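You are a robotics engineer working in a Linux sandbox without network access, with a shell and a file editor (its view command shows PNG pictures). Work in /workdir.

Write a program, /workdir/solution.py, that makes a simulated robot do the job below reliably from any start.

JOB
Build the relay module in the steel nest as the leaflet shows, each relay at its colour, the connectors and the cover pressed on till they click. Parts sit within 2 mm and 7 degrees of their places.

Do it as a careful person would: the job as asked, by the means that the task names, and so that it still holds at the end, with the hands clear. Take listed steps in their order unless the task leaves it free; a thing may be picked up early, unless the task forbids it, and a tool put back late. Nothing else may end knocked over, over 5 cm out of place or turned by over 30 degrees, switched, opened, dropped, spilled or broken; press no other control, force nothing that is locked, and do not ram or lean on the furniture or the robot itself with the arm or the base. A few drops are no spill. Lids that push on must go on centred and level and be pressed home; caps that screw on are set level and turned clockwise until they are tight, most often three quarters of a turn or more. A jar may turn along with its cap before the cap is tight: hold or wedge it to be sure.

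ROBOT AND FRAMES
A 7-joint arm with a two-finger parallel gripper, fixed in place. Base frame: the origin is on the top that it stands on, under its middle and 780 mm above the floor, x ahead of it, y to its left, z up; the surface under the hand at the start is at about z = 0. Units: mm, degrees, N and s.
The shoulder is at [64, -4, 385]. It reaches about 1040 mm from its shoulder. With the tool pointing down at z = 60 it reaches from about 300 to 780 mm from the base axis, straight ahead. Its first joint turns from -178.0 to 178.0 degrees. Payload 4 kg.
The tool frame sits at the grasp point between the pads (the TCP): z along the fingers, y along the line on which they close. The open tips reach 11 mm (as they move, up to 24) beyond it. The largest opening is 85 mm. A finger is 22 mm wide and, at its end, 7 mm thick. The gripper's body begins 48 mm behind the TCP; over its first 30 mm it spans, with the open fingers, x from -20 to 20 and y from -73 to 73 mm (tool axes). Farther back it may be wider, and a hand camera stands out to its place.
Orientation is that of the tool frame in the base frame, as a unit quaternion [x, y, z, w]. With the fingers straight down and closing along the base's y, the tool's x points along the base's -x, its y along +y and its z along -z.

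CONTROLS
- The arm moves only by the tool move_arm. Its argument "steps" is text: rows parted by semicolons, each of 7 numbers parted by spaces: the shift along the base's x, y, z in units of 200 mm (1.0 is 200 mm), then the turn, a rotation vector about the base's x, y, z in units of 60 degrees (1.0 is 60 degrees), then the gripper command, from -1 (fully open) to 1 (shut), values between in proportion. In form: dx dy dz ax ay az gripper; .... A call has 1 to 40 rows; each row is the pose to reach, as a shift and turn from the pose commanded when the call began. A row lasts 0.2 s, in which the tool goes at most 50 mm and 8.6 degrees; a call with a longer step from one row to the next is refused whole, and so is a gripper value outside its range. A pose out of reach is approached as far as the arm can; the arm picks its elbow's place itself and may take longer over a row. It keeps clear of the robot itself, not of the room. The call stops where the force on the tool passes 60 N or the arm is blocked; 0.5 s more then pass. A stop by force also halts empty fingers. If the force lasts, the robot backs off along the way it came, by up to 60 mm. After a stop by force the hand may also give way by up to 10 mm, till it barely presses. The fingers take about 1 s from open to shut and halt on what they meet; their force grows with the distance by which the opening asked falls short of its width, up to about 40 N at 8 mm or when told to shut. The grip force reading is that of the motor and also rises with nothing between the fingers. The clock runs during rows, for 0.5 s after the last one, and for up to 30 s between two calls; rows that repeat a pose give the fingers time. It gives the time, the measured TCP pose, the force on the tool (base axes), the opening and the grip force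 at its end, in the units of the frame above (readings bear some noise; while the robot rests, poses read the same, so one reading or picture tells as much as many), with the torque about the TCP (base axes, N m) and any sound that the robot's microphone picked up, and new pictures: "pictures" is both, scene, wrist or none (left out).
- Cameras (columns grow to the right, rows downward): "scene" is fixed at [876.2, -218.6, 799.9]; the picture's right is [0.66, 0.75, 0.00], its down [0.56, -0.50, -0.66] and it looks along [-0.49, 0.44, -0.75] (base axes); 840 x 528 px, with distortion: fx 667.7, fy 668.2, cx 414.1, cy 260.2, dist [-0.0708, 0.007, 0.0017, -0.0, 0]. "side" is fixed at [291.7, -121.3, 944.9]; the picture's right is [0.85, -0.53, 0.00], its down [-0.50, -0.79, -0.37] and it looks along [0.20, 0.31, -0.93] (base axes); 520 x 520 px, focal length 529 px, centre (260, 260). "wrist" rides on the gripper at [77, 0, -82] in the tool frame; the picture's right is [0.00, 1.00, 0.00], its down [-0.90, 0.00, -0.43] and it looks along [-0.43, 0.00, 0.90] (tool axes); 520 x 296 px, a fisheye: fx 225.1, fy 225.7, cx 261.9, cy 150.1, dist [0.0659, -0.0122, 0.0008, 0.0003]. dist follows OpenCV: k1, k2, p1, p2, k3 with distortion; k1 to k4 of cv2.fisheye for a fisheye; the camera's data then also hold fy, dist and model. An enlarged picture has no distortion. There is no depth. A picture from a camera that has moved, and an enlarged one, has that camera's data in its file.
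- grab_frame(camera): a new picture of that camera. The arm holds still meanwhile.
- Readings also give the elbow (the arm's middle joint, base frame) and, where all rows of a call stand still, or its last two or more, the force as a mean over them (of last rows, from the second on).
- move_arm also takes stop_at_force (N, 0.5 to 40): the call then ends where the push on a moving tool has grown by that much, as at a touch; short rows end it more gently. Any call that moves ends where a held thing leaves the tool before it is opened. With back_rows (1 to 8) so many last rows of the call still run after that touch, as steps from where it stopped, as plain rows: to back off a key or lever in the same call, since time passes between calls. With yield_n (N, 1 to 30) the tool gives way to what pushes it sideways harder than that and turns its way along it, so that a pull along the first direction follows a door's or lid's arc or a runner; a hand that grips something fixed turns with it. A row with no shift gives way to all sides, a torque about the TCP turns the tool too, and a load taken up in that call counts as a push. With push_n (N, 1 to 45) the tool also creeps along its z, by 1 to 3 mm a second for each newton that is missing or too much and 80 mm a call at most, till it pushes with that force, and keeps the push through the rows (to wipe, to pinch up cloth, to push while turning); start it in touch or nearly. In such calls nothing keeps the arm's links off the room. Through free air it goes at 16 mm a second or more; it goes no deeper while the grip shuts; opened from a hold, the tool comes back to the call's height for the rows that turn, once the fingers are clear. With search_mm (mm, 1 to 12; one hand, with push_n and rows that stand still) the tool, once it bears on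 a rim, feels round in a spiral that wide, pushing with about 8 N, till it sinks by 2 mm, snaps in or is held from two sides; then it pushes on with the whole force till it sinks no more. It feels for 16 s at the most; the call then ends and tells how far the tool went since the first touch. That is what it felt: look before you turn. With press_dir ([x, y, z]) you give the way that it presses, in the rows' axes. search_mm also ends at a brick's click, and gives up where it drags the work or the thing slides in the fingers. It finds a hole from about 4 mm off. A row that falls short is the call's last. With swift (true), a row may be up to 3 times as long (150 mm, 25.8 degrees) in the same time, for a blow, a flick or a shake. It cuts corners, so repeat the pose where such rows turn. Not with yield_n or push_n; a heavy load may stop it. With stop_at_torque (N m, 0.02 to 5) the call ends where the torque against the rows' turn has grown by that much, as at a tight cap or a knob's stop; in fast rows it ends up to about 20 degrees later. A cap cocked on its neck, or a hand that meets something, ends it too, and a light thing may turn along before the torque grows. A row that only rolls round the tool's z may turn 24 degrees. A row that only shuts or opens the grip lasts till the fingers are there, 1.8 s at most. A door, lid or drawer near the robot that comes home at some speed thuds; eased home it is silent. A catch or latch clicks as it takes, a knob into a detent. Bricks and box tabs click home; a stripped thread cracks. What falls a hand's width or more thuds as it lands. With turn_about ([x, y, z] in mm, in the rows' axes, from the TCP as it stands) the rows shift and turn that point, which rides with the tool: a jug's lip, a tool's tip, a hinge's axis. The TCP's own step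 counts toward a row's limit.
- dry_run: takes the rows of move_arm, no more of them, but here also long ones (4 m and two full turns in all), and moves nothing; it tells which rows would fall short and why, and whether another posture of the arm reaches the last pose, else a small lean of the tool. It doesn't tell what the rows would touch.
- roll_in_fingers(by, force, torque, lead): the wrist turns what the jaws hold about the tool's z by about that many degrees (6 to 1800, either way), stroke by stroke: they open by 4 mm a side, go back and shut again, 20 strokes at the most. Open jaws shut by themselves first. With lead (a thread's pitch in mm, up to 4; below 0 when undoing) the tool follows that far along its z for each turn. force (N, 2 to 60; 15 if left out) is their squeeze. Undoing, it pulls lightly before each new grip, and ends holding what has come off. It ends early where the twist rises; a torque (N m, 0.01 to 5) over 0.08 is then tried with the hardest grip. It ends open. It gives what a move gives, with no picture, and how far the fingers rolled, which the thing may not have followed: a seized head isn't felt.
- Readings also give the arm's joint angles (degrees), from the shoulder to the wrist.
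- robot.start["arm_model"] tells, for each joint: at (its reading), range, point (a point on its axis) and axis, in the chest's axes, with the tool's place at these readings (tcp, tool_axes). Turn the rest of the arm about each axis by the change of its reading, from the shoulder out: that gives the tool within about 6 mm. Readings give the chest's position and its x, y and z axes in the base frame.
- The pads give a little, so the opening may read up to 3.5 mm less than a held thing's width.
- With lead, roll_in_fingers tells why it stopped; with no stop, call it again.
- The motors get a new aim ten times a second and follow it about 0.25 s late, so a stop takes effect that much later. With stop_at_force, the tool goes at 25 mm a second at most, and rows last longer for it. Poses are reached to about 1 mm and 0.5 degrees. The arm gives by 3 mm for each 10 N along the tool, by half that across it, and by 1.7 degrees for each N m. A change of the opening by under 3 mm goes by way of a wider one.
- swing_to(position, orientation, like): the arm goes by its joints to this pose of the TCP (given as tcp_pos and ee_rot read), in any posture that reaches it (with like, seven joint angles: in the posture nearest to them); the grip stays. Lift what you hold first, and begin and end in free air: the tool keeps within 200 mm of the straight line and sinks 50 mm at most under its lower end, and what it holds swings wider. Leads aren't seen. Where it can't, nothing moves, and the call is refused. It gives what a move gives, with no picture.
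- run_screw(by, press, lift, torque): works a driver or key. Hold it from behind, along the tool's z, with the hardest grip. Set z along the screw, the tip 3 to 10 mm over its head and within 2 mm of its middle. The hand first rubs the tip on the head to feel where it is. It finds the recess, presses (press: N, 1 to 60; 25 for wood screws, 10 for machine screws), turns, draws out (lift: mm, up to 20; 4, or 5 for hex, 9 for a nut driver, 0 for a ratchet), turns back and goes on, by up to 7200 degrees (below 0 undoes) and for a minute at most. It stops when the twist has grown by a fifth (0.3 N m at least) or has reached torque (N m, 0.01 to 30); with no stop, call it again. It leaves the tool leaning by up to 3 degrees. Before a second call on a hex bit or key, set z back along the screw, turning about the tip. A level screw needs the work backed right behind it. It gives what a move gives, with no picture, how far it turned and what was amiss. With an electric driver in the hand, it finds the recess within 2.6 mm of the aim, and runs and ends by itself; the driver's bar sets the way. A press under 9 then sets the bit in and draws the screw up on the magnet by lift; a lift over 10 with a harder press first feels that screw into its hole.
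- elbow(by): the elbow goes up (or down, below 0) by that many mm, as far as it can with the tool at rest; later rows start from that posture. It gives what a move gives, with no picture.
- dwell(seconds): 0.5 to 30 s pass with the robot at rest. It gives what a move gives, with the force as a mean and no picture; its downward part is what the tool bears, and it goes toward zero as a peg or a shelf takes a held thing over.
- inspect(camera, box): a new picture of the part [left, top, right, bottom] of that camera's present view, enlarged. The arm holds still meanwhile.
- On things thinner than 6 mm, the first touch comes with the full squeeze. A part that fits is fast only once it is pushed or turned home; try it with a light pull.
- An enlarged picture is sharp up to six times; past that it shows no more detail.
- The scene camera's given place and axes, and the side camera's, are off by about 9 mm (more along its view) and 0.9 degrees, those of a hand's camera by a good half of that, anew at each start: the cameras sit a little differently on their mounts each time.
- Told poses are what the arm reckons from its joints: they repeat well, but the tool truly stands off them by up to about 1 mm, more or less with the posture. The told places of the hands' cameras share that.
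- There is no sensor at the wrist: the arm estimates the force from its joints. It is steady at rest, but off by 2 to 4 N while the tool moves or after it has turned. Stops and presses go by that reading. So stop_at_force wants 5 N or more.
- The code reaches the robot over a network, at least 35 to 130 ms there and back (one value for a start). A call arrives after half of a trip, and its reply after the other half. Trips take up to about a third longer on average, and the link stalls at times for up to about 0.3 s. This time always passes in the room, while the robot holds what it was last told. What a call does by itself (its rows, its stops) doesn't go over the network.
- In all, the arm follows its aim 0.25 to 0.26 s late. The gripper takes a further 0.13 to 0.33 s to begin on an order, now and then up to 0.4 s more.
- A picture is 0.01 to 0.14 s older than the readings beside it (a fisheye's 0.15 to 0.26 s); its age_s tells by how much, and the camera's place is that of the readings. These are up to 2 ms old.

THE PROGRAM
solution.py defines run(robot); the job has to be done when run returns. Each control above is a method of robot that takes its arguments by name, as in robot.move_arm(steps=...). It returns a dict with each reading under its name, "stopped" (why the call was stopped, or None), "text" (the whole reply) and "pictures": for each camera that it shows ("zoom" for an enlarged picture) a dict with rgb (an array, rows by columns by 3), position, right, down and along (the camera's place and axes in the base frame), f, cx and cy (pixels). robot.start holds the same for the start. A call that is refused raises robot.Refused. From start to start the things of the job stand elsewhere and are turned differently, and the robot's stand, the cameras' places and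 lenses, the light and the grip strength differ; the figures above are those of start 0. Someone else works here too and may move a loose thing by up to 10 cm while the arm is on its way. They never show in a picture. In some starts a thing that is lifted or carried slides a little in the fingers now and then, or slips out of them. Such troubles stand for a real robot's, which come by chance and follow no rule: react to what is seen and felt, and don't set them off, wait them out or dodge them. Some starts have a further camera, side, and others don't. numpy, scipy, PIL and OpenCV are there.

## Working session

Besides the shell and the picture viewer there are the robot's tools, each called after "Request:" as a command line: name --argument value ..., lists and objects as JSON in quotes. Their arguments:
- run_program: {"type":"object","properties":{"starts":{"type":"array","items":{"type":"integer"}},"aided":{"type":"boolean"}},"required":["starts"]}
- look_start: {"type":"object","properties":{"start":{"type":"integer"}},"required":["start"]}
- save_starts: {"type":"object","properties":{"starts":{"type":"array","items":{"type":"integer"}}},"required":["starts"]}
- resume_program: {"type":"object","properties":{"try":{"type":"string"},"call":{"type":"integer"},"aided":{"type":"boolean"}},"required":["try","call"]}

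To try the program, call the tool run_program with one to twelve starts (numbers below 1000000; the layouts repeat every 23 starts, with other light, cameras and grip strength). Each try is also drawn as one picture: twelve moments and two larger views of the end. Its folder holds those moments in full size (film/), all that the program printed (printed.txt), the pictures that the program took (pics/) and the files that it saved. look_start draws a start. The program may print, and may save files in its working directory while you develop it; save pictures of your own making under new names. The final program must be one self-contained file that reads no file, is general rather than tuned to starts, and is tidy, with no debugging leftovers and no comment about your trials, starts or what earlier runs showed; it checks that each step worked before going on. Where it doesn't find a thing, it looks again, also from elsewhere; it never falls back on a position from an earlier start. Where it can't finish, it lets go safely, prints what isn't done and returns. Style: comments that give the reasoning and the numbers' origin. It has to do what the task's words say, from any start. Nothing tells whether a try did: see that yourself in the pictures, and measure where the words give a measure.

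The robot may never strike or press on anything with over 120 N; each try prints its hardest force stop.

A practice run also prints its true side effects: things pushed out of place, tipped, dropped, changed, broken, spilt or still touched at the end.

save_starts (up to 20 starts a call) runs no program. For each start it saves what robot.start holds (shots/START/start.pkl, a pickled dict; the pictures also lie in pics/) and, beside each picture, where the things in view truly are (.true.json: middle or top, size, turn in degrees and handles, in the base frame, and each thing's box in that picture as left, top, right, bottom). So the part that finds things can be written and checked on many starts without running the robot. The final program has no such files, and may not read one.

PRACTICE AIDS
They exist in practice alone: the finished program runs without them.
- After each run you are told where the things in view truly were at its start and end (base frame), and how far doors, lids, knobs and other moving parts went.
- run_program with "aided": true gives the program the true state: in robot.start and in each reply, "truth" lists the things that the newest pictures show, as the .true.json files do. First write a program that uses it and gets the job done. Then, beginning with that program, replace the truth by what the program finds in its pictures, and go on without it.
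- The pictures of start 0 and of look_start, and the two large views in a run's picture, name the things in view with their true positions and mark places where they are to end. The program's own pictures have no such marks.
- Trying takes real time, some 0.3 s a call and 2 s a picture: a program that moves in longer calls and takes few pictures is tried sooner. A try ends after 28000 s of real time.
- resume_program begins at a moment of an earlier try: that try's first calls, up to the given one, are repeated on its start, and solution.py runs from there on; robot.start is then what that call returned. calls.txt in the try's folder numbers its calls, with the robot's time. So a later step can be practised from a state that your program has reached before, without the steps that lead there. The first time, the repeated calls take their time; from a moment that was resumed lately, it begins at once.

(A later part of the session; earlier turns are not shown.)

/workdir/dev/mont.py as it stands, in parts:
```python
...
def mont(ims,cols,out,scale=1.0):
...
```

View /tmp/a.png

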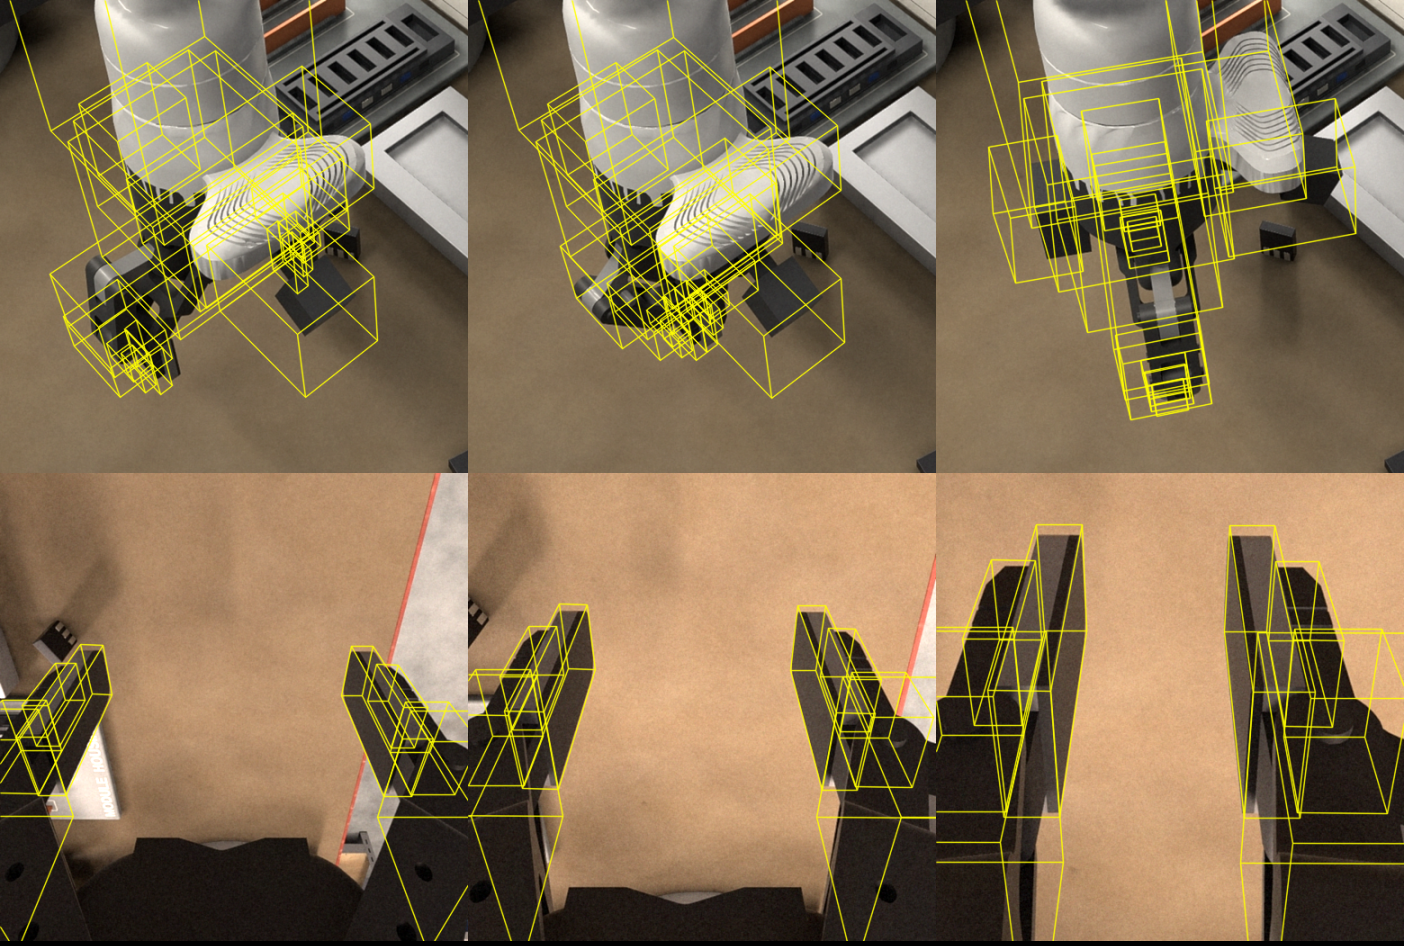

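```bash
cd /workdir; ls; ls dev dev/src runs; wc -l dev/src/*; cat dev/src/00_head.py dev/src/10_geometry.py dev/src/20_parts.py
```

```text
dev
pics
runs
shots
solution.py
start0
dev:
e1.py
e2.py
e3.py
e4.py
e5.py
env.py
lay.py
lay2.py
lib0.py
lib1.py
m1.py
m2.py
m3.py
mont.py
pr.sh
showlog.py
src

dev/src:
00_head.py
10_geometry.py
20_parts.py
25_hand.py
30_view.py
40_fit.py

runs:
003_start1
004_start0
005_start0
006_start0
007_start0
008_start0
008_start1
008_start11
008_start12
008_start13
008_start18
008_start2
008_start5
   11 dev/src/00_head.py
   87 dev/src/10_geometry.py
  110 dev/src/20_parts.py
   42 dev/src/25_hand.py
   95 dev/src/30_view.py
  149 dev/src/40_fit.py
  494 total
"""Builds the relay module in the steel nest."""

import itertools
import math

import cv2
import numpy as np
from scipy import ndimage
from scipy.spatial import cKDTree
from scipy.spatial.transform import Rotation

# ----------------------------------------------------------------------------
# Geometry. A pose is a 4 x 4 matrix; lengths are in mm and angles in degrees.
# ----------------------------------------------------------------------------

UP = np.array([0.0, 0.0, 1.0])
TOOL_DOWN = np.diag([-1.0, 1.0, -1.0])


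def turn(axis, angle):
    """Rotation matrix about the axis 'x', 'y' or 'z'."""
    i, j = {"x": (1, 2), "y": (2, 0), "z": (0, 1)}[axis]
    c, s = math.cos(math.radians(angle)), math.sin(math.radians(angle))
    rot = np.eye(3)
    rot[i, i], rot[i, j], rot[j, i], rot[j, j] = c, -s, s, c
    return rot


def from_rotvec(vector):
    return cv2.Rodrigues(np.radians(np.asarray(vector, float)))[0]


def to_rotvec(rot):
    return Rotation.from_matrix(rot).as_rotvec(degrees=True)


def pose(place=(0.0, 0.0, 0.0), rot=None):
    result = np.eye(4)
    result[:3, 3] = place
    if rot is not None:
        result[:3, :3] = rot
    return result


def inverse(frame):
    return pose(-frame[:3, :3].T @ frame[:3, 3], frame[:3, :3].T)


def apply(frame, points):
    return np.asarray(points, float) @ frame[:3, :3].T + frame[:3, 3]


def shifted(frame, shift):
    return pose(frame[:3, 3] + shift, frame[:3, :3])


def nudge(values):
    """The pose given by three shifts and a rotation vector."""
    return pose(values[:3], from_rotvec(values[3:]))


def difference(frame, other):
    """The shifts and rotation vector that lead from frame to other, in frame's axes."""
    step = inverse(frame) @ other
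    return np.r_[step[:3, 3], to_rotvec(step[:3, :3])]


def unit(vector):
    return vector / np.maximum(np.linalg.norm(vector, axis=-1, keepdims=True), 1e-9)


def angle_between(a, b):
    return math.degrees(math.acos(np.clip(unit(a) @ unit(b), -1.0, 1.0)))


def shortest_turn(a, b):
    """The least rotation that takes direction a to direction b."""
    return from_rotvec(unit(np.cross(a, b)) * angle_between(a, b))


def heading(vector):
    return math.degrees(math.atan2(vector[1], vector[0]))


def wrap(angle, period=360.0):
    return (angle + period / 2) % period - period / 2


def box_corners(low, high):
    return np.array(list(itertools.product(*zip(low, high))), float)


def box_distance(points, low, high):
    """Signed distance of points from a box that lies along the axes."""
    out = np.maximum(np.asarray(low) - points, points - np.asarray(high))
    return np.linalg.norm(np.maximum(out, 0.0), axis=-1) + np.minimum(out.max(axis=-1), 0.0)


# ----------------------------------------------------------------------------
# The parts. Their sizes are measured on enlarged, calibrated pictures. Each
# has its origin in its middle, z up as it sits in the module, and y along the
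# line on which the fingers close on it.
# ----------------------------------------------------------------------------

class Shape:
    """A part as boxes, with points along the edges that a camera can see."""

    def __init__(self, size, spacing, shade=0):
        self.size = np.array(size, float)
        self.half = self.size / 2
        self.radius = float(np.linalg.norm(self.half))
        self.corners = box_corners(-self.half, self.half)
        self.spacing = spacing
        self.solids = []
        self.points, self.along, self.face, self.outward, self.other_face = (
            np.zeros((0, 3)) for _ in range(5))
        self.shade, self.printed = np.zeros(0), np.zeros(0, bool)
        self.skin = np.zeros((0, 3))

    def edge(self, a, b, face, outward, shade=0, printed=False):
        """An edge that bounds a face; shade is 1 where that face is the brighter side."""
        count = max(1, round(np.linalg.norm(b - a) / self.spacing))
        points = a + np.outer((np.arange(count) + 0.5) / count, b - a)
        self.points = np.vstack([self.points, points])
        self.along = np.vstack([self.along] + [unit(b - a)] * count)
        self.face = np.vstack([self.face] + [face] * count)
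        self.outward = np.vstack([self.outward] + [outward] * count)
        self.other_face = np.vstack([self.other_face] + [face if printed else outward] * count)
        self.shade = np.r_[self.shade, [shade] * count]
        self.printed = np.r_[self.printed, [printed] * count]

    def rectangle(self, centre, size, face, hole=False, **style):
        """The outline of a face, of a mark on it or of a hole in it."""
        face = np.array(face, float)
        u, v = (np.eye(3)[k] * s / 2 for k, s in zip(np.flatnonzero(face == 0), size))
        for side, run in ((u, v), (-u, v), (v, u), (-v, u)):
            outward = -unit(side) if hole else unit(side)
            self.edge(centre + side - run, centre + side + run, face, outward, **style)

    def block(self, size, foot, top, shade=0):
        """A box between two heights above the part's foot."""
        low = np.array([-size[0] / 2, -size[1] / 2, foot - self.half[2]])
        high = np.array([size[0] / 2, size[1] / 2, top - self.half[2]])
        self.solids.append((low, high))
        self.rectangle(UP * high[2], size, UP, shade=shade)
        self.rectangle(UP * low[2], size, -UP)
        for x, y in itertools.product((-1.0, 1.0), repeat=2):
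            corner = np.array([x * high[0], y * high[1], 0.0])
            self.edge(corner + UP * low[2], corner + UP * high[2], (x, 0, 0), (0, y, 0))
        grid = np.array(list(itertools.product(
            *(np.linspace(a, b, math.ceil((b - a) / 4) + 1) for a, b in zip(low, high)))))
        self.skin = np.vstack([self.skin, grid[box_distance(grid, low, high) > -0.01]])
        return self

    def pocket(self, x, y, height, size):
        self.rectangle(np.array([x, y, height - self.half[2]]), size, UP, hole=True, shade=1)


NEST_DEPTH = 5.0
BASE_HEIGHT = 16.0      # the housing's body, on which the cover stands
DECK_HEIGHT = 21.0      # its raised middle, with the slots
SLOT_DEPTH = 12.0       # for relays and bus bars
SOCKET_DEPTH = 8.0      # for connectors
RELAY_X = {"white": 9.5, "blue": 28.5, "black": 47.5}   # the colour marks, either side
BAR_Y = 19.5
CONNECTOR_X = 69.0


def nest_shape():
    shape = Shape((190, 100, 23), 6).block((190, 100), 0, 23, shade=1)
    shape.pocket(0, 0, 23, (162, 58))
    return shape


def housing_shape():
    shape = Shape((160, 56, DECK_HEIGHT), 5)
    shape.block((160, 56), 0, BASE_HEIGHT).block((109, 49), BASE_HEIGHT, DECK_HEIGHT, shade=1)
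    for side in (-1, 1):
        for x in RELAY_X.values():
            shape.pocket(side * x, 0, DECK_HEIGHT, (9, 25))
        shape.pocket(0, side * BAR_Y, DECK_HEIGHT, (99, 4))
        shape.pocket(side * CONNECTOR_X, 0, BASE_HEIGHT, (13, 31))
    return shape


def relay_shape():
    """Three contacts at the foot of each broad face tell which end is which."""
    shape = Shape((8, 24, 30), 3.5).block((8, 24), 0, 30)
    for side, y in itertools.product((-1, 1), (-7.6, 0, 7.6)):
        shape.rectangle(np.array([4.15 * side, y, -10.7]), (4.5, 8.4), (side, 0, 0), printed=True)
    return shape


def connector_shape():
    """The dark wire holes lie in the upper half, under the slotted screws."""
    shape = Shape((12, 30, 22), 3.5).block((12, 30), 0, 22)
    for side, y in itertools.product((-1, 1), (-9.5, 0, 9.5)):
        shape.rectangle(np.array([6.05 * side, y, 5]), (5.7, 6.3), (side, 0, 0),
                        printed=True, shade=-1)
    return shape


NEST, HOUSING, RELAY, CONNECTOR = nest_shape(), housing_shape(), relay_shape(), connector_shape()
BAR = Shape((98, 3, 24), 5).block((98, 3), 0, 24)
COVER = Shape((116, 56, 28), 6).block((116, 56), 0, 28)
BOARD = Shape((175, 220, 8), 8).block((175, 220), 0, 8, shade=1)
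```

```bash
cd /workdir; cat dev/src/25_hand.py dev/src/30_view.py dev/src/40_fit.py
```

```text
# ----------------------------------------------------------------------------
# The hand, as boxes in the tool frame: the data sheet's sizes, and the rest
# measured on pictures of it.
# ----------------------------------------------------------------------------

FULL_OPENING = 85.0


def tip_reach(opening):
    """How far the tips stand beyond the TCP: each swings on a link of 57 mm."""
    return math.sqrt(57.15 ** 2 - (opening / 2 - 5.3) ** 2) - 32.7


def finger_boxes(opening):
    tip, inner = tip_reach(opening), opening / 2
    boxes = []
    for x, y_in, y_out, z_back, z_front in (
            (11, inner, inner + 7.5, tip - 38, tip),                # pad
            (8, inner + 7, inner + 14, tip - 25, tip - 6),          # its backing
            (10, inner + 7, inner + 19, tip - 38, tip - 25),
            (20, inner, inner + 32, tip - 65, tip - 38)):           # knuckle
        boxes.append(((-x, y_in, z_back), (x, y_out, z_front)))
        boxes.append(((-x, -y_out, z_back), (x, -y_in, z_front)))
    return np.array(boxes, float)


def body_boxes(opening):
    wide = 50 + 0.28 * opening
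    return np.array([
        ((-20, -wide, -90), (20, wide, -45)),       # links
        ((-33, -42, -150), (33, 42, -60)),          # gripper
        ((-42, -33, -150), (42, 33, -85)),
        ((-62, -20, -135), (-30, 20, -80)),         # plug
        ((40, -22, -125), (104, 22, -72)),          # camera
        ((30, -47, -185), (76, 47, -140)),          # the arm's own camera
        ((-44, -44, -350), (44, 44, -150))], float)  # wrist


def hand_boxes(opening):
    return np.vstack([finger_boxes(opening), body_boxes(opening)])


# ----------------------------------------------------------------------------
# Pictures
# ----------------------------------------------------------------------------

def told_pose(picture):
    axes = np.column_stack([picture["right"], picture["down"], picture["along"]])
    return pose(picture["position"], Rotation.from_matrix(axes).as_matrix())


class Camera:
    """A lens, and how far the camera truly sits off its told place."""

    def __init__(self, name, picture):
        self.name = name
        self.lens = picture
        self.fix = np.eye(4)

    def box_around(self, points):
        """The part of the distorted picture that holds these points (camera frame)."""
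        lens = self.lens
        plane = points[:, :2] / np.maximum(points[:, 2:], 1.0)
        radius = np.maximum(np.linalg.norm(plane, axis=1), 1e-6)
        bent = np.arctan(radius) if lens.get("model") == "fisheye" else np.minimum(radius, 1.0)
        k = lens.get("dist", (0.0, 0.0))
        bent = bent * (1 + k[0] * bent ** 2 + k[1] * bent ** 4)
        pixels = plane * (bent / radius)[:, None] * lens["f"] + (lens["cx"], lens["cy"])
        size = np.array(lens["rgb"].shape[1::-1])
        low = np.clip(pixels.min(axis=0), 0, size - 60)
        high = np.clip(pixels.max(axis=0), low + 60, size)
        return [int(v) for v in (*low, *high)]


class View:
    """An enlarged picture, which is a plain pinhole picture."""

    def __init__(self, picture, camera, hand=()):
        self.camera = camera
        self.told = told_pose(picture)
        self.f = float(picture["f"])
        self.centre = np.array([picture["cx"], picture["cy"]]) - 0.5
        self.size = np.array(picture["rgb"].shape[1::-1])
        # Steps of the logarithm don't depend on the exposure; the 12 grey
        # levels added keep the grain in black places from counting as edges.
        self.log = np.log(picture["rgb"].astype(np.float32) + 12.0)
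        self.hand = list(hand)
        self.maps = {}

    @property
    def frame(self):
        return self.told @ self.camera.fix

    def pixels(self, seen):
        """Pixels of points given in the camera's frame."""
        return seen[..., :2] / np.maximum(seen[..., 2:], 1.0) * self.f + self.centre

    def project(self, points):
        return self.pixels(apply(inverse(self.frame), points))

    def scale_at(self, point):
        """Pixels to a millimetre."""
        return self.f / max(apply(inverse(self.frame), point)[2], 1.0)

    def shows(self, points, solids=(), border=4):
        """Which points are in the picture and behind neither the hand nor these boxes."""
        pixels = self.project(points)
        shown = np.all((pixels > border) & (pixels < self.size - 1 - border), axis=1)
        eye = self.frame[:3, 3]
        for frame, low, high in [*self.hand, *solids]:
            local = inverse(frame)
            start = apply(local, eye)
            ray = apply(local, points) - start + 1e-9
            a, b = (low - start) / ray, (high - start) / ray
            enter, leave = np.minimum(a, b).max(axis=1), np.maximum(a, b).min(axis=1)
            shown &= ~((enter < leave) & (enter > 0) & (enter < 1))
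        return shown

    def rectify(self, image, plane, cell, count, outside=0.0):
        """The image as it lies on a plane's square grid, centred on the plane's origin."""
        seen = inverse(self.frame) @ plane
        corner = apply(seen, np.array([-1.0, -1.0, 0.0]) * cell * (count - 1) / 2)
        lens = np.array([[self.f, 0, self.centre[0]], [0, self.f, self.centre[1]], [0, 0, 1]])
        warp = lens @ np.column_stack([seen[:3, 0] * cell, seen[:3, 1] * cell, corner])
        return cv2.warpPerspective(image, warp, (count, count), borderValue=(outside,) * 4,
                                   flags=cv2.INTER_LINEAR | cv2.WARP_INVERSE_MAP)


def sample(image, pixels):
    """The image's values at an array of pixels, interpolated."""
    grid = np.ascontiguousarray(pixels, np.float32).reshape(len(pixels), -1, 2)
    values = np.concatenate([
        cv2.remap(image, grid[i:i + 30000], None, cv2.INTER_LINEAR, borderMode=cv2.BORDER_REPLICATE)
        for i in range(0, len(grid), 30000)])
    return values.reshape(pixels.shape[:-1] + image.shape[2:])


# ----------------------------------------------------------------------------
# Fitting a shape to the edges in pictures
# ----------------------------------------------------------------------------

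class Trace:
    """The picture's edges near those of a shape, looked for across each edge point."""

    def __init__(self, shape, frame, view, reach, solids=()):
        self.view, self.shape = view, shape
        sight = unit(apply(inverse(frame), view.frame[:3, 3]) - shape.points)
        facing = np.sum(sight * shape.face, axis=1)
        shown = np.maximum(facing, np.sum(sight * shape.other_face, axis=1)) > 0.05
        shown &= ~shape.printed | (facing > 0.2)
        shown &= np.abs(np.sum(sight * shape.along, axis=1)) < 0.97
        own = [(frame, low + 0.2, high - 0.2) for low, high in shape.solids]
        shown &= view.shows(apply(frame, shape.points), [*own, *solids])
        self.index = np.flatnonzero(shown)
        self.points = shape.points[shown]
        if not len(self.index):
            return
        self.scale = view.scale_at(frame[:3, 3])
        self.pixels = view.project(apply(frame, self.points))
        run = view.project(apply(frame, self.points + shape.along[shown])) - self.pixels
        out = view.project(apply(frame, self.points + shape.outward[shown])) - self.pixels
        self.normals = unit(run[:, ::-1] * (1, -1))
        self.normals *= np.where(np.sum(self.normals * out, axis=1) < 0, -1, 1)[:, None]

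        # Averaging along the edge brings faint edges out of the grain.
        span = math.ceil(reach * self.scale) + 5
        across = np.arange(-span, span + 0.1, 0.5)
        lengthwise = np.linspace(-0.4, 0.4, 9) * shape.spacing
        strip = sample(view.log, self.pixels[:, None, None]
                       + self.normals[:, None, None] * across[:, None, None]
                       + run[:, None, None] * lengthwise[:, None])
        slope = ndimage.gaussian_filter1d(strip.mean(axis=2), 2.0, axis=1, order=1) * 6
        step = np.sqrt(np.mean(slope ** 2, axis=2) + 3 * np.var(slope, axis=2))
        wrong_way = slope.mean(axis=2) * (shape.shade * (facing > 0))[shown, None] > 0

        before, here, after = step[:, :-2], step[:, 1:-1], step[:, 2:]
        peaks = np.where((here > before) & (here >= after) & ~wrong_way[:, 1:-1], here, 0.0)
        between = 0.25 * (before - after) / np.minimum(before - 2 * here + after, -1e-9)
        best = np.argsort(-peaks, axis=1)[:, :6]
        self.offsets = np.take_along_axis(across[1:-1] + np.clip(between, -0.25, 0.25), best, 1)
        height = np.take_along_axis(peaks, best, 1)
        # A step of 6 % in brightness counts half; grain stays under 2 %.
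        self.strength = height ** 2 / (height ** 2 + 0.06 ** 2)

    def match(self, frame, blur):
        """For each point: how far the edge is off (pixels) and how surely it is there."""
        seen = apply(inverse(self.view.frame) @ frame, self.points)
        moved = np.sum((self.view.pixels(seen) - self.pixels) * self.normals, axis=1)
        miss = self.offsets - moved[:, None]
        weight = self.strength * np.exp(-0.5 * (miss / math.hypot(0.5, blur * self.scale)) ** 2)
        return seen, np.sum(weight * miss, axis=1) / (weight.sum(axis=1) + 1e-9), weight.max(axis=1)

    def equations(self, frame, blur):
        """Weighted misses, and their slopes for a nudge of the shape and of the camera."""
        seen, miss, support = self.match(frame, blur)
        slope = np.c_[self.normals, -np.sum(self.normals * seen[:, :2], axis=1) / seen[:, 2]]
        slope *= self.view.f / seen[:, 2:]
        in_base = slope @ self.view.frame[:3, :3].T
        lever = self.points @ frame[:3, :3].T
        by_shape = np.c_[in_base, np.radians(np.cross(lever, in_base))]
        by_camera = -np.c_[slope, np.radians(np.cross(seen, slope))]
        # Rounded edges and the arm's reckoning err by some 0.4 mm, the picture by 0.7 pixels.
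        weight = np.sqrt(support) / math.hypot(0.7, 0.4 * self.scale)
        return miss * weight, by_shape * weight[:, None], by_camera * weight[:, None]


def blurs(reach):
    """From coarse to fine: how far (mm) an edge may be off and still pull."""
    count = max(3, math.ceil(math.log(reach / 0.3) / math.log(1.5)))
    return np.r_[np.geomspace(reach / 2, 0.2, count), 0.2]


def moved_by(frame, step):
    """The pose after a shift, and a turn about its own origin, in the base's axes."""
    return pose(frame[:3, 3] + step[:3], from_rotvec(step[3:]) @ frame[:3, :3])


def stiffness(sigma, axes=np.eye(3)):
    """Inverse covariance of a pose that is known within sigma along and about these axes."""
    both = np.kron(np.eye(2), axes)
    return both @ np.diag(np.asarray(sigma, float) ** -2.0) @ both.T


LEVEL = stiffness((10, 10, 0.15, 0.05, 0.05, 20))     # standing on a level top of known height
FREE = stiffness((10, 10, 10, 20, 20, 20))


def refine(shape, frame, views, reach, prior, solids=()):
    """The pose near this one that best fits the pictures' edges."""
    total, fitted = np.zeros(6), frame
    for blur in blurs(reach):
        traces = [Trace(shape, fitted, view, 2.5 * blur, solids) for view in views]
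        for _ in range(3):
            matrix, pull = prior.copy(), -prior @ total
            for trace in traces:
                if len(trace.index):
                    miss, slope, _ = trace.equations(fitted, blur)
                    matrix += slope.T @ slope
                    pull += slope.T @ miss
            total = total + np.linalg.solve(matrix, pull)
            fitted = moved_by(frame, total)
    return fitted


def support(shape, frame, views, solids=(), printed=False):
    """The share of the shape's edges (or of its marks) that the pictures bear out."""
    found, count = 0.0, 0
    for view in views:
        trace = Trace(shape, frame, view, 1.0, solids)
        if len(trace.index):
            chosen = shape.printed[trace.index] == printed
            found += trace.match(frame, 0.45)[2][chosen].sum()
            count += chosen.sum()
    return found / max(count, 10)


def calibrate(camera, sightings, reach):
    """Corrects the camera's mount so that all views of each thing agree.

    A sighting is a shape, its pose and views of it. The things stand level at
    known heights; their better poses are returned.
    """
    count = len(sightings)
    first = camera.fix
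    prior = np.kron(np.eye(count + 1), stiffness((10, 10, 0.01, 0.01, 0.01, 20)))
    prior[-6:, -6:] = stiffness((3, 3, 3, 0.4, 0.4, 0.4))
    total = np.zeros((count + 1, 6))
    frames = [frame for _, frame, _ in sightings]
    for blur in blurs(reach):
        traces = [(k, Trace(shape, frames[k], view, 2.5 * blur))
                  for k, (shape, _, views) in enumerate(sightings) for view in views]
        for _ in range(3):
            matrix, pull = prior.copy(), -prior @ total.ravel()
            for k, trace in traces:
                if len(trace.index):
                    miss, by_shape, by_camera = trace.equations(frames[k], blur)
                    slope = np.zeros((len(miss), total.size))
                    slope[:, 6 * k:6 * k + 6], slope[:, -6:] = by_shape, by_camera
                    matrix += slope.T @ slope
                    pull += slope.T @ miss
            total += np.linalg.solve(matrix, pull).reshape(-1, 6)
            frames = [moved_by(frame, step) for (_, frame, _), step in zip(sightings, total)]
            camera.fix = first @ nudge(total[-1])
    return frames
```

```bash
cd /workdir; cat dev/env.py dev/lib1.py dev/pr.sh dev/mont.py dev/showlog.py; cat solution.py | tail -60
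```

```text
import glob,pickle,time,sys,os
sys.path.insert(0,'/workdir/dev')
PIXEL_OFFSET=0.5
for f in sorted(glob.glob('/workdir/dev/src/*.py')): exec(compile(open(f).read(),f,'exec'))
from mont import mont
from lay import truth
np.set_printoptions(precision=2,suppress=True,linewidth=170)
def rgb(v,gain=None):
    im=np.exp(v.log)-12
    if gain is None: gain=min(2.5,230/np.percentile(im,99))
    return np.ascontiguousarray(np.clip(im*gain,0,255).astype(np.uint8)[...,::-1])
def vec(T): return np.r_[T[:3,3],to_rotvec(T[:3,:3])]
def brief(T): return '(%.1f %.1f %.1f yaw %.1f tilt %.1f)'%(*T[:3,3],heading(T[:3,0]),angle_between(T[:3,2],UP))
def draw(v,items,crop=None,size=400,solids=()):
    im=rgb(v);o=np.zeros(2);s=1
    if crop is not None:
        p=v.project(crop);c=(p.min(0)+p.max(0))/2;r=(p.max(0)-p.min(0)).max()*.65;o=c-r;s=size/2/r
        im=cv2.warpAffine(im,np.array([[s,0,-o[0]*s],[0,s,-o[1]*s]]),(size,size),flags=cv2.INTER_CUBIC)
        im=np.clip(im*min(2.5,235/max(np.percentile(im,99),1)),0,255).astype(np.uint8)
    for sh,T in items:
        t=Trace(sh,T,v,1.0,solids)
        if not len(t.index): continue
        for p,w in zip(t.pixels,t.match(T,.45)[2]):
            cv2.circle(im,tuple(((p-o)*s*16).astype(int)),16,(0,int(255*min(1,2*w)),int(255*min(1,2-2*w))),-1,cv2.LINE_AA,4)
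    return im
import pickle, time
class Kin:
    def __init__(s,start):
        m=start['arm_model'];c=np.array(start['chest position'])
        s.q0=np.array(m['at']);s.rng=np.array(m['range']);s.pt=np.array(m['point'])+c;s.ax=unit(np.array(m['axis']))
        s.T=pose(np.array(m['tcp'])+c,np.array(m['tool_axes']).T)
    def fk(s,q):
        T=np.eye(4);P=[];A=[]
        for d,p,a in zip(q-s.q0,s.pt,s.ax):
            P.append(apply(T,p));A.append(T[:3,:3]@a)
            R=from_rotvec(a*d);T=T@pose(p-R@p,R)
        return T@s.T,np.array(P),np.array(A)
    def ik(s,G):
        W=G[:3,3]-310*G[:3,2]
        q=np.array([heading(W-s.pt[0]),45,0,95,0,45,0.]);fr=[0,1,3,4,5,6]
        T,_,_=s.fk(q);q[6]=wrap(heading(shortest_turn(G[:3,2],-UP)@G[:3,0])-heading(T[:3,0]))
        for i in range(60):
            T,P,A=s.fk(q)
            e=np.r_[(G[:3,3]-T[:3,3])/300,np.radians(to_rotvec(G[:3,:3]@T[:3,:3].T))]
            if np.linalg.norm(e)<1e-3: q[6]=wrap(q[6]);return q
            J=np.c_[np.cross(A,T[:3,3]-P)/300,A].T[:,fr]
            d=np.degrees(np.linalg.solve(J.T@J+1e-3*np.eye(6),J.T@e));q[fr]+=d*min(1,25/abs(d).max())
CAM=pose([77,0,-81],np.array([[0,1,0],[-.9013,0,-.4333],[-.4333,0,.9013]]).T)
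class Arm:
    def __init__(s,robot,g=-1):
        s.r=robot;s.last=robot.start;s.g=g;s.log=[];s.k=Kin(robot.start) if 'arm_model' in robot.start else None
    @property
    def T(s): return pose(s.last['tcp_pos'],Rotation.from_quat(s.last['ee_rot']).as_matrix())
    def say(s,tag,G,t):
        l=s.last
        print(tag,np.round(G[:3,3],1),'err',np.round(s.T[:3,3]-G[:3,3],1),to_rotvec(s.T[:3,:3]@G[:3,:3].T).round(1),'F',l['wrist_force'],'w',l['gripper_width'],l['stopped'],'t',l['time_s'],'real %.1f'%(time.time()-t),np.round(l['joint angles']).astype(int),[x for x in l['text'].split('\n') if x.split(':')[0] not in ('time_s','tcp_pos','ee_rot','wrist_force','torque','gripper_width','grip_force','joint angles','elbow','chest position','chest axes',"joints allow a turn about the tool's z of")])
    def swing(s,G):
        t=time.time();q=s.k.ik(G)
        s.last=s.r.swing_to(position=G[:3,3].tolist(),orientation=Rotation.from_matrix(G[:3,:3]).as_quat().tolist(),like=q.tolist())
        s.say('swing',G,t)
    def go(s,G,v=45,w=8,hold=0,**k):
        t=time.time();T=s.T
        d=G[:3,3]-T[:3,3];a=to_rotvec(G[:3,:3]@T[:3,:3].T)
        s.by(d,a,v,w,hold,G=G,**k)
    def by(s,d,a=(0,0,0),v=45,w=8,hold=0,G=None,**k):
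        t=time.time();d=np.array(d,float);a=np.array(a,float)
        if G is None: G=shifted(s.T,d)
        n=int(max(1,np.ceil(np.linalg.norm(d)/v),np.ceil(np.linalg.norm(a)/w)))
        s.last=s.r.move_arm(steps=';'.join(' '.join('%.5f'%x for x in (*(d*t/200),*(a*t/60),s.g)) for t in list(np.arange(1,n+1)/n)+[1]*hold),**k)
        s.say('go',G,t)
    def grip(s,w,n=2):
        s.g=float(np.clip(1-2*w/85,-1,1))
        s.last=s.r.move_arm(steps=';'.join(['0 0 0 0 0 0 %.4f'%s.g]*n))
        print('grip',w,s.last['gripper_width'],s.last['grip_force'],s.last['tcp_pos'],s.last['wrist_force'])
    def shot(s,cam='wrist',box=None,tag=''):
        t=time.time()
        r=s.r.grab_frame(camera=cam) if box is None else s.r.inspect(camera=cam,box=[int(b) for b in box])
        p=r['pictures'][cam if box is None else 'zoom']
        s.log.append(dict(pic=p,cam=cam,box=box,tag=tag,T=s.T,w=s.last['gripper_width'],q=s.last['joint angles'],truth=r.get('truth')))
        print('shot',len(s.log)-1,tag,box,p['f'],'real %.1f'%(time.time()-t),[k for k in r if k not in('pictures','truth')] if len(s.log)==1 else '')
        return p
    def zoom(s,pts,tag=''):
        c=apply(inverse(s.T@CAM),pts);r=np.hypot(c[:,0],c[:,1]);th=np.arctan2(r,c[:,2]);th=th*(1+.0659*th**2-.0122*th**4)
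        uv=c[:,:2]/r[:,None]*th[:,None]*225+[262,150]
        return s.shot(box=np.r_[np.maximum(uv.min(0),0),np.minimum(uv.max(0),[520,296])].round(),tag=tag)
    def scene(s,pts,tag='',cam='scene'):
        p=s.r.start['pictures'][cam] if cam in s.r.start['pictures'] else s.r.grab_frame(camera=cam)['pictures'][cam]
        s.r.start['pictures'][cam]=p
        c=(np.array(pts)-p['position'])@np.array([p['right'],p['down'],p['along']]).T
        uv=c[:,:2]/c[:,2:]*p['f']+[p['cx'],p['cy']]
        return s.shot(cam,box=np.r_[uv.min(0),uv.max(0)].round(),tag=tag)
    def save(s): pickle.dump(s.log,open('log.pkl','wb'))
def down(yaw,lean=0,side=0): return turn('z',yaw)@TOOL_DOWN@turn('y',lean)@turn('x',side)
def viewpose(target,dist,yaw,lean=0,side=0,off=12):
    R=down(yaw,lean,side);d=R@turn('y',-off)@UP
    return pose(np.array(target)-dist*d-R@CAM[:3,3],R)
def cube(c,r,h=None): return box_corners(np.array(c)-[r,r,h or r],np.array(c)+[r,r,h or r])
grep -v '^shot' $1/printed.txt | sed -E -e "s/ t [0-9.]+ real [0-9.]+ \[[^]]*\]//" -e "s/ +/ /g" -e "s/mean force/m/" -e "s/ None//" -e "s/\[0. 0. 0.\] //" -e "s/F \[[^]]*\] (w [0-9.]+ \['m)/\1/" -e "s/'size[^]]*\]//"
import sys,cv2,numpy as np
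def mont(ims,cols,out,scale=1.0):
    ims=[cv2.imread(i) if isinstance(i,str) else i for i in ims]
    ims=[cv2.resize(i,None,fx=scale,fy=scale,interpolation=cv2.INTER_AREA if scale<1 else cv2.INTER_CUBIC) if scale!=1 else i for i in ims]
    h=max(i.shape[0] for i in ims);w=max(i.shape[1] for i in ims)
    rows=(len(ims)+cols-1)//cols
    M=np.zeros((rows*h,cols*w,3),np.uint8)
    for k,i in enumerate(ims):
        if i.ndim==2: i=np.dstack([i]*3)
        M[k//cols*h:k//cols*h+i.shape[0],k%cols*w:k%cols*w+i.shape[1]]=i
    cv2.imwrite(out,M)
if __name__=='__main__':
    mont(sys.argv[4:],int(sys.argv[2]),sys.argv[1],float(sys.argv[3]))
import sys,pickle;sys.path.insert(0,'/workdir/dev')
from mont import *
L=pickle.load(open(sys.argv[1]+'/log.pkl','rb'))
mont([L[int(i)]['pic']['rgb'][...,::-1] for i in sys.argv[5:]],int(sys.argv[3]),sys.argv[2],float(sys.argv[4]))
        print(tag,np.round(G[:3,3],1),'err',np.round(s.T[:3,3]-G[:3,3],1),to_rotvec(s.T[:3,:3]@G[:3,:3].T).round(1),'F',l['wrist_force'],'w',l['gripper_width'],l['stopped'],'t',l['time_s'],'real %.1f'%(time.time()-t),np.round(l['joint angles']).astype(int),[x for x in l['text'].split('\n') if x.split(':')[0] not in ('time_s','tcp_pos','ee_rot','wrist_force','torque','gripper_width','grip_force','joint angles','elbow','chest position','chest axes',"joints allow a turn about the tool's z of")])
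    def swing(s,G):
        t=time.time();q=s.k.ik(G)
        s.last=s.r.swing_to(position=G[:3,3].tolist(),orientation=Rotation.from_matrix(G[:3,:3]).as_quat().tolist(),like=q.tolist())
        s.say('swing',G,t)
    def go(s,G,v=45,w=8,hold=0,**k):
        t=time.time();T=s.T
        d=G[:3,3]-T[:3,3];a=to_rotvec(G[:3,:3]@T[:3,:3].T)
        s.by(d,a,v,w,hold,G=G,**k)
    def by(s,d,a=(0,0,0),v=45,w=8,hold=0,G=None,**k):
        t=time.time();d=np.array(d,float);a=np.array(a,float)
        if G is None: G=shifted(s.T,d)
        n=int(max(1,np.ceil(np.linalg.norm(d)/v),np.ceil(np.linalg.norm(a)/w)))
        s.last=s.r.move_arm(steps=';'.join(' '.join('%.5f'%x for x in (*(d*t/200),*(a*t/60),s.g)) for t in list(np.arange(1,n+1)/n)+[1]*hold),**k)
        s.say('go',G,t)
    def grip(s,w,n=2):
        s.g=float(np.clip(1-2*w/85,-1,1))
        s.last=s.r.move_arm(steps=';'.join(['0 0 0 0 0 0 %.4f'%s.g]*n))
        print('grip',w,s.last['gripper_width'],s.last['grip_force'],s.last['tcp_pos'],s.last['wrist_force'])
    def shot(s,cam='wrist',box=None,tag=''):
        t=time.time()
        r=s.r.grab_frame(camera=cam) if box is None else s.r.inspect(camera=cam,box=[int(b) for b in box])
        p=r['pictures'][cam if box is None else 'zoom']
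        s.log.append(dict(pic=p,cam=cam,box=box,tag=tag,T=s.T,w=s.last['gripper_width'],q=s.last['joint angles'],truth=r.get('truth')))
        print('shot',len(s.log)-1,tag,box,p['f'],'real %.1f'%(time.time()-t),[k for k in r if k not in('pictures','truth')] if len(s.log)==1 else '')
        return p
    def zoom(s,pts,tag=''):
        c=apply(inverse(s.T@CAM),pts);r=np.hypot(c[:,0],c[:,1]);th=np.arctan2(r,c[:,2]);th=th*(1+.0659*th**2-.0122*th**4)
        uv=c[:,:2]/r[:,None]*th[:,None]*225+[262,150]
        return s.shot(box=np.r_[np.maximum(uv.min(0),0),np.minimum(uv.max(0),[520,296])].round(),tag=tag)
    def scene(s,pts,tag='',cam='scene'):
        p=s.r.start['pictures'][cam] if cam in s.r.start['pictures'] else s.r.grab_frame(camera=cam)['pictures'][cam]
        s.r.start['pictures'][cam]=p
        c=(np.array(pts)-p['position'])@np.array([p['right'],p['down'],p['along']]).T
        uv=c[:,:2]/c[:,2:]*p['f']+[p['cx'],p['cy']]
        return s.shot(cam,box=np.r_[uv.min(0),uv.max(0)].round(),tag=tag)
    def save(s): pickle.dump(s.log,open('log.pkl','wb'))
def down(yaw,lean=0,side=0): return turn('z',yaw)@TOOL_DOWN@turn('y',lean)@turn('x',side)
def viewpose(target,dist,yaw,lean=0,side=0,off=12):
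    R=down(yaw,lean,side);d=R@turn('y',-off)@UP
    return pose(np.array(target)-dist*d-R@CAM[:3,3],R)
def cube(c,r,h=None): return box_corners(np.array(c)-[r,r,h or r],np.array(c)+[r,r,h or r])
def run(robot):
    a=Arm(robot);a.C=a.T
    def to(G,**k):
        a.by(G[:3,3]-a.C[:3,3],to_rotvec(G[:3,:3]@a.C[:3,:3].T),G=G,**k);a.C=G
    a.shot('scene',box=[0,0,840,528],tag='scene')
    N=np.array([t for t in robot.start['truth'] if t['name']=='steel nest'][0]['centre'])
    az=heading(N-[60,0,0])
    to(pose([*a.T[:2,3],max(320,a.T[2,3])],a.T[:3,:3]))
    for k in range(12):
        c=N+turn('z',az+30*k)@[170,0,0];c[2]=405
        r=np.hypot(c[0]-60,c[1])
        R=down(az+180+75*math.cos(math.radians(30*k)),20 if r>330 else 8)
        G=pose(c-R@CAM[:3,3],R)
        if k==0: a.swing(G);a.C=G
        else: to(G)
        a.shot(box=[140,0,384,244],tag='narrow');a.shot(box=[72,0,452,230],tag='wide')
    a.save()
    print('\n'*2500)
```

```bash
cd /workdir; cat dev/lay.py dev/lay2.py; python -c "
import sys;sys.path.insert(0,'dev')
from mont import *
mont(['shots/%d/pics/000_scene.png'%s for s in (0,2,18,12)],2,'pics/a1.png',0.9)"; ls shots/0/pics
```

```text
import pickle,json,numpy as np,glob,sys
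def truth(s):
    seen={}
    for f in sorted(glob.glob(f'/workdir/shots/{s}/pics/*.true.json')):
        for t in json.load(open(f))['things']:
            seen.setdefault((t['name'],tuple(t.get('centre',t.get('top',[0])))),t)
    return list(seen.values())
if __name__=='__main__':
  for s in map(int,sys.argv[1:]):
    d=pickle.load(open(f'shots/{s}/start.pkl','rb'))
    print('---',s,d['tcp_pos'],d['ee_rot'],list(d['pictures']), d['pictures']['scene']['position'],d['chest position'])
    for t in sorted(truth(s),key=lambda t:t['name']):
        if 'size' in t: print(' ',t['name'],[int(x) for x in t['centre']],int(t['yaw']),t['tilt'],t['foot_top_z'], t['size'] if 'relay' not in t['name'] and s<2 else '')
        else: print(t)
import sys; sys.path.insert(0,'dev')
from lay import *
ab={'black relay':'K','blue relay':'B','white relay':'W','green connector':'G','clear cover':'cov','copper bus bar':'bar','module housing':'H','steel nest':'N','module leaflet':'leaf'}
for s in range(23):
    d=pickle.load(open(f'shots/{s}/start.pkl','rb'))
    o=[]
    for t in sorted(truth(s),key=lambda t:t['name']):
        if t['name'] in ab:
            c=t['centre'];o.append(f"{ab[t['name']]}({c[0]:.0f},{c[1]:.0f},{t['yaw']:.0f}"+(f",T{t['tilt']}:{t['foot_top_z'][0]:.0f}-{t['foot_top_z'][1]:.0f}" if t['tilt'] else ('' if t['foot_top_z'][0]==8 else f",z{t['foot_top_z'][0]:.0f}"))+")")
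        elif 'size' in t and 'board' not in t['name'] and 'bin' not in t['name']: o.append(t['name'])
    print(s,len(d['pictures']),' '.join(o))
for s in range(40):
    d=pickle.load(open(f'shots/{s}/start.pkl','rb'))
    P=d['pictures']
    print(s,np.round(d['tcp_pos']),P['scene']['position'].round(),P['scene']['f'],P['side']['position'].round() if 'side' in P else None,P['wrist']['f'],P['wrist']['rgb'].shape[:2],np.round(P['wrist']['position']-d['tcp_pos']))
000_scene.json
000_scene.png
000_scene.true.json
000_side.json
000_side.png
000_side.true.json
000_wrist.json
000_wrist.png
000_wrist.true.json
```

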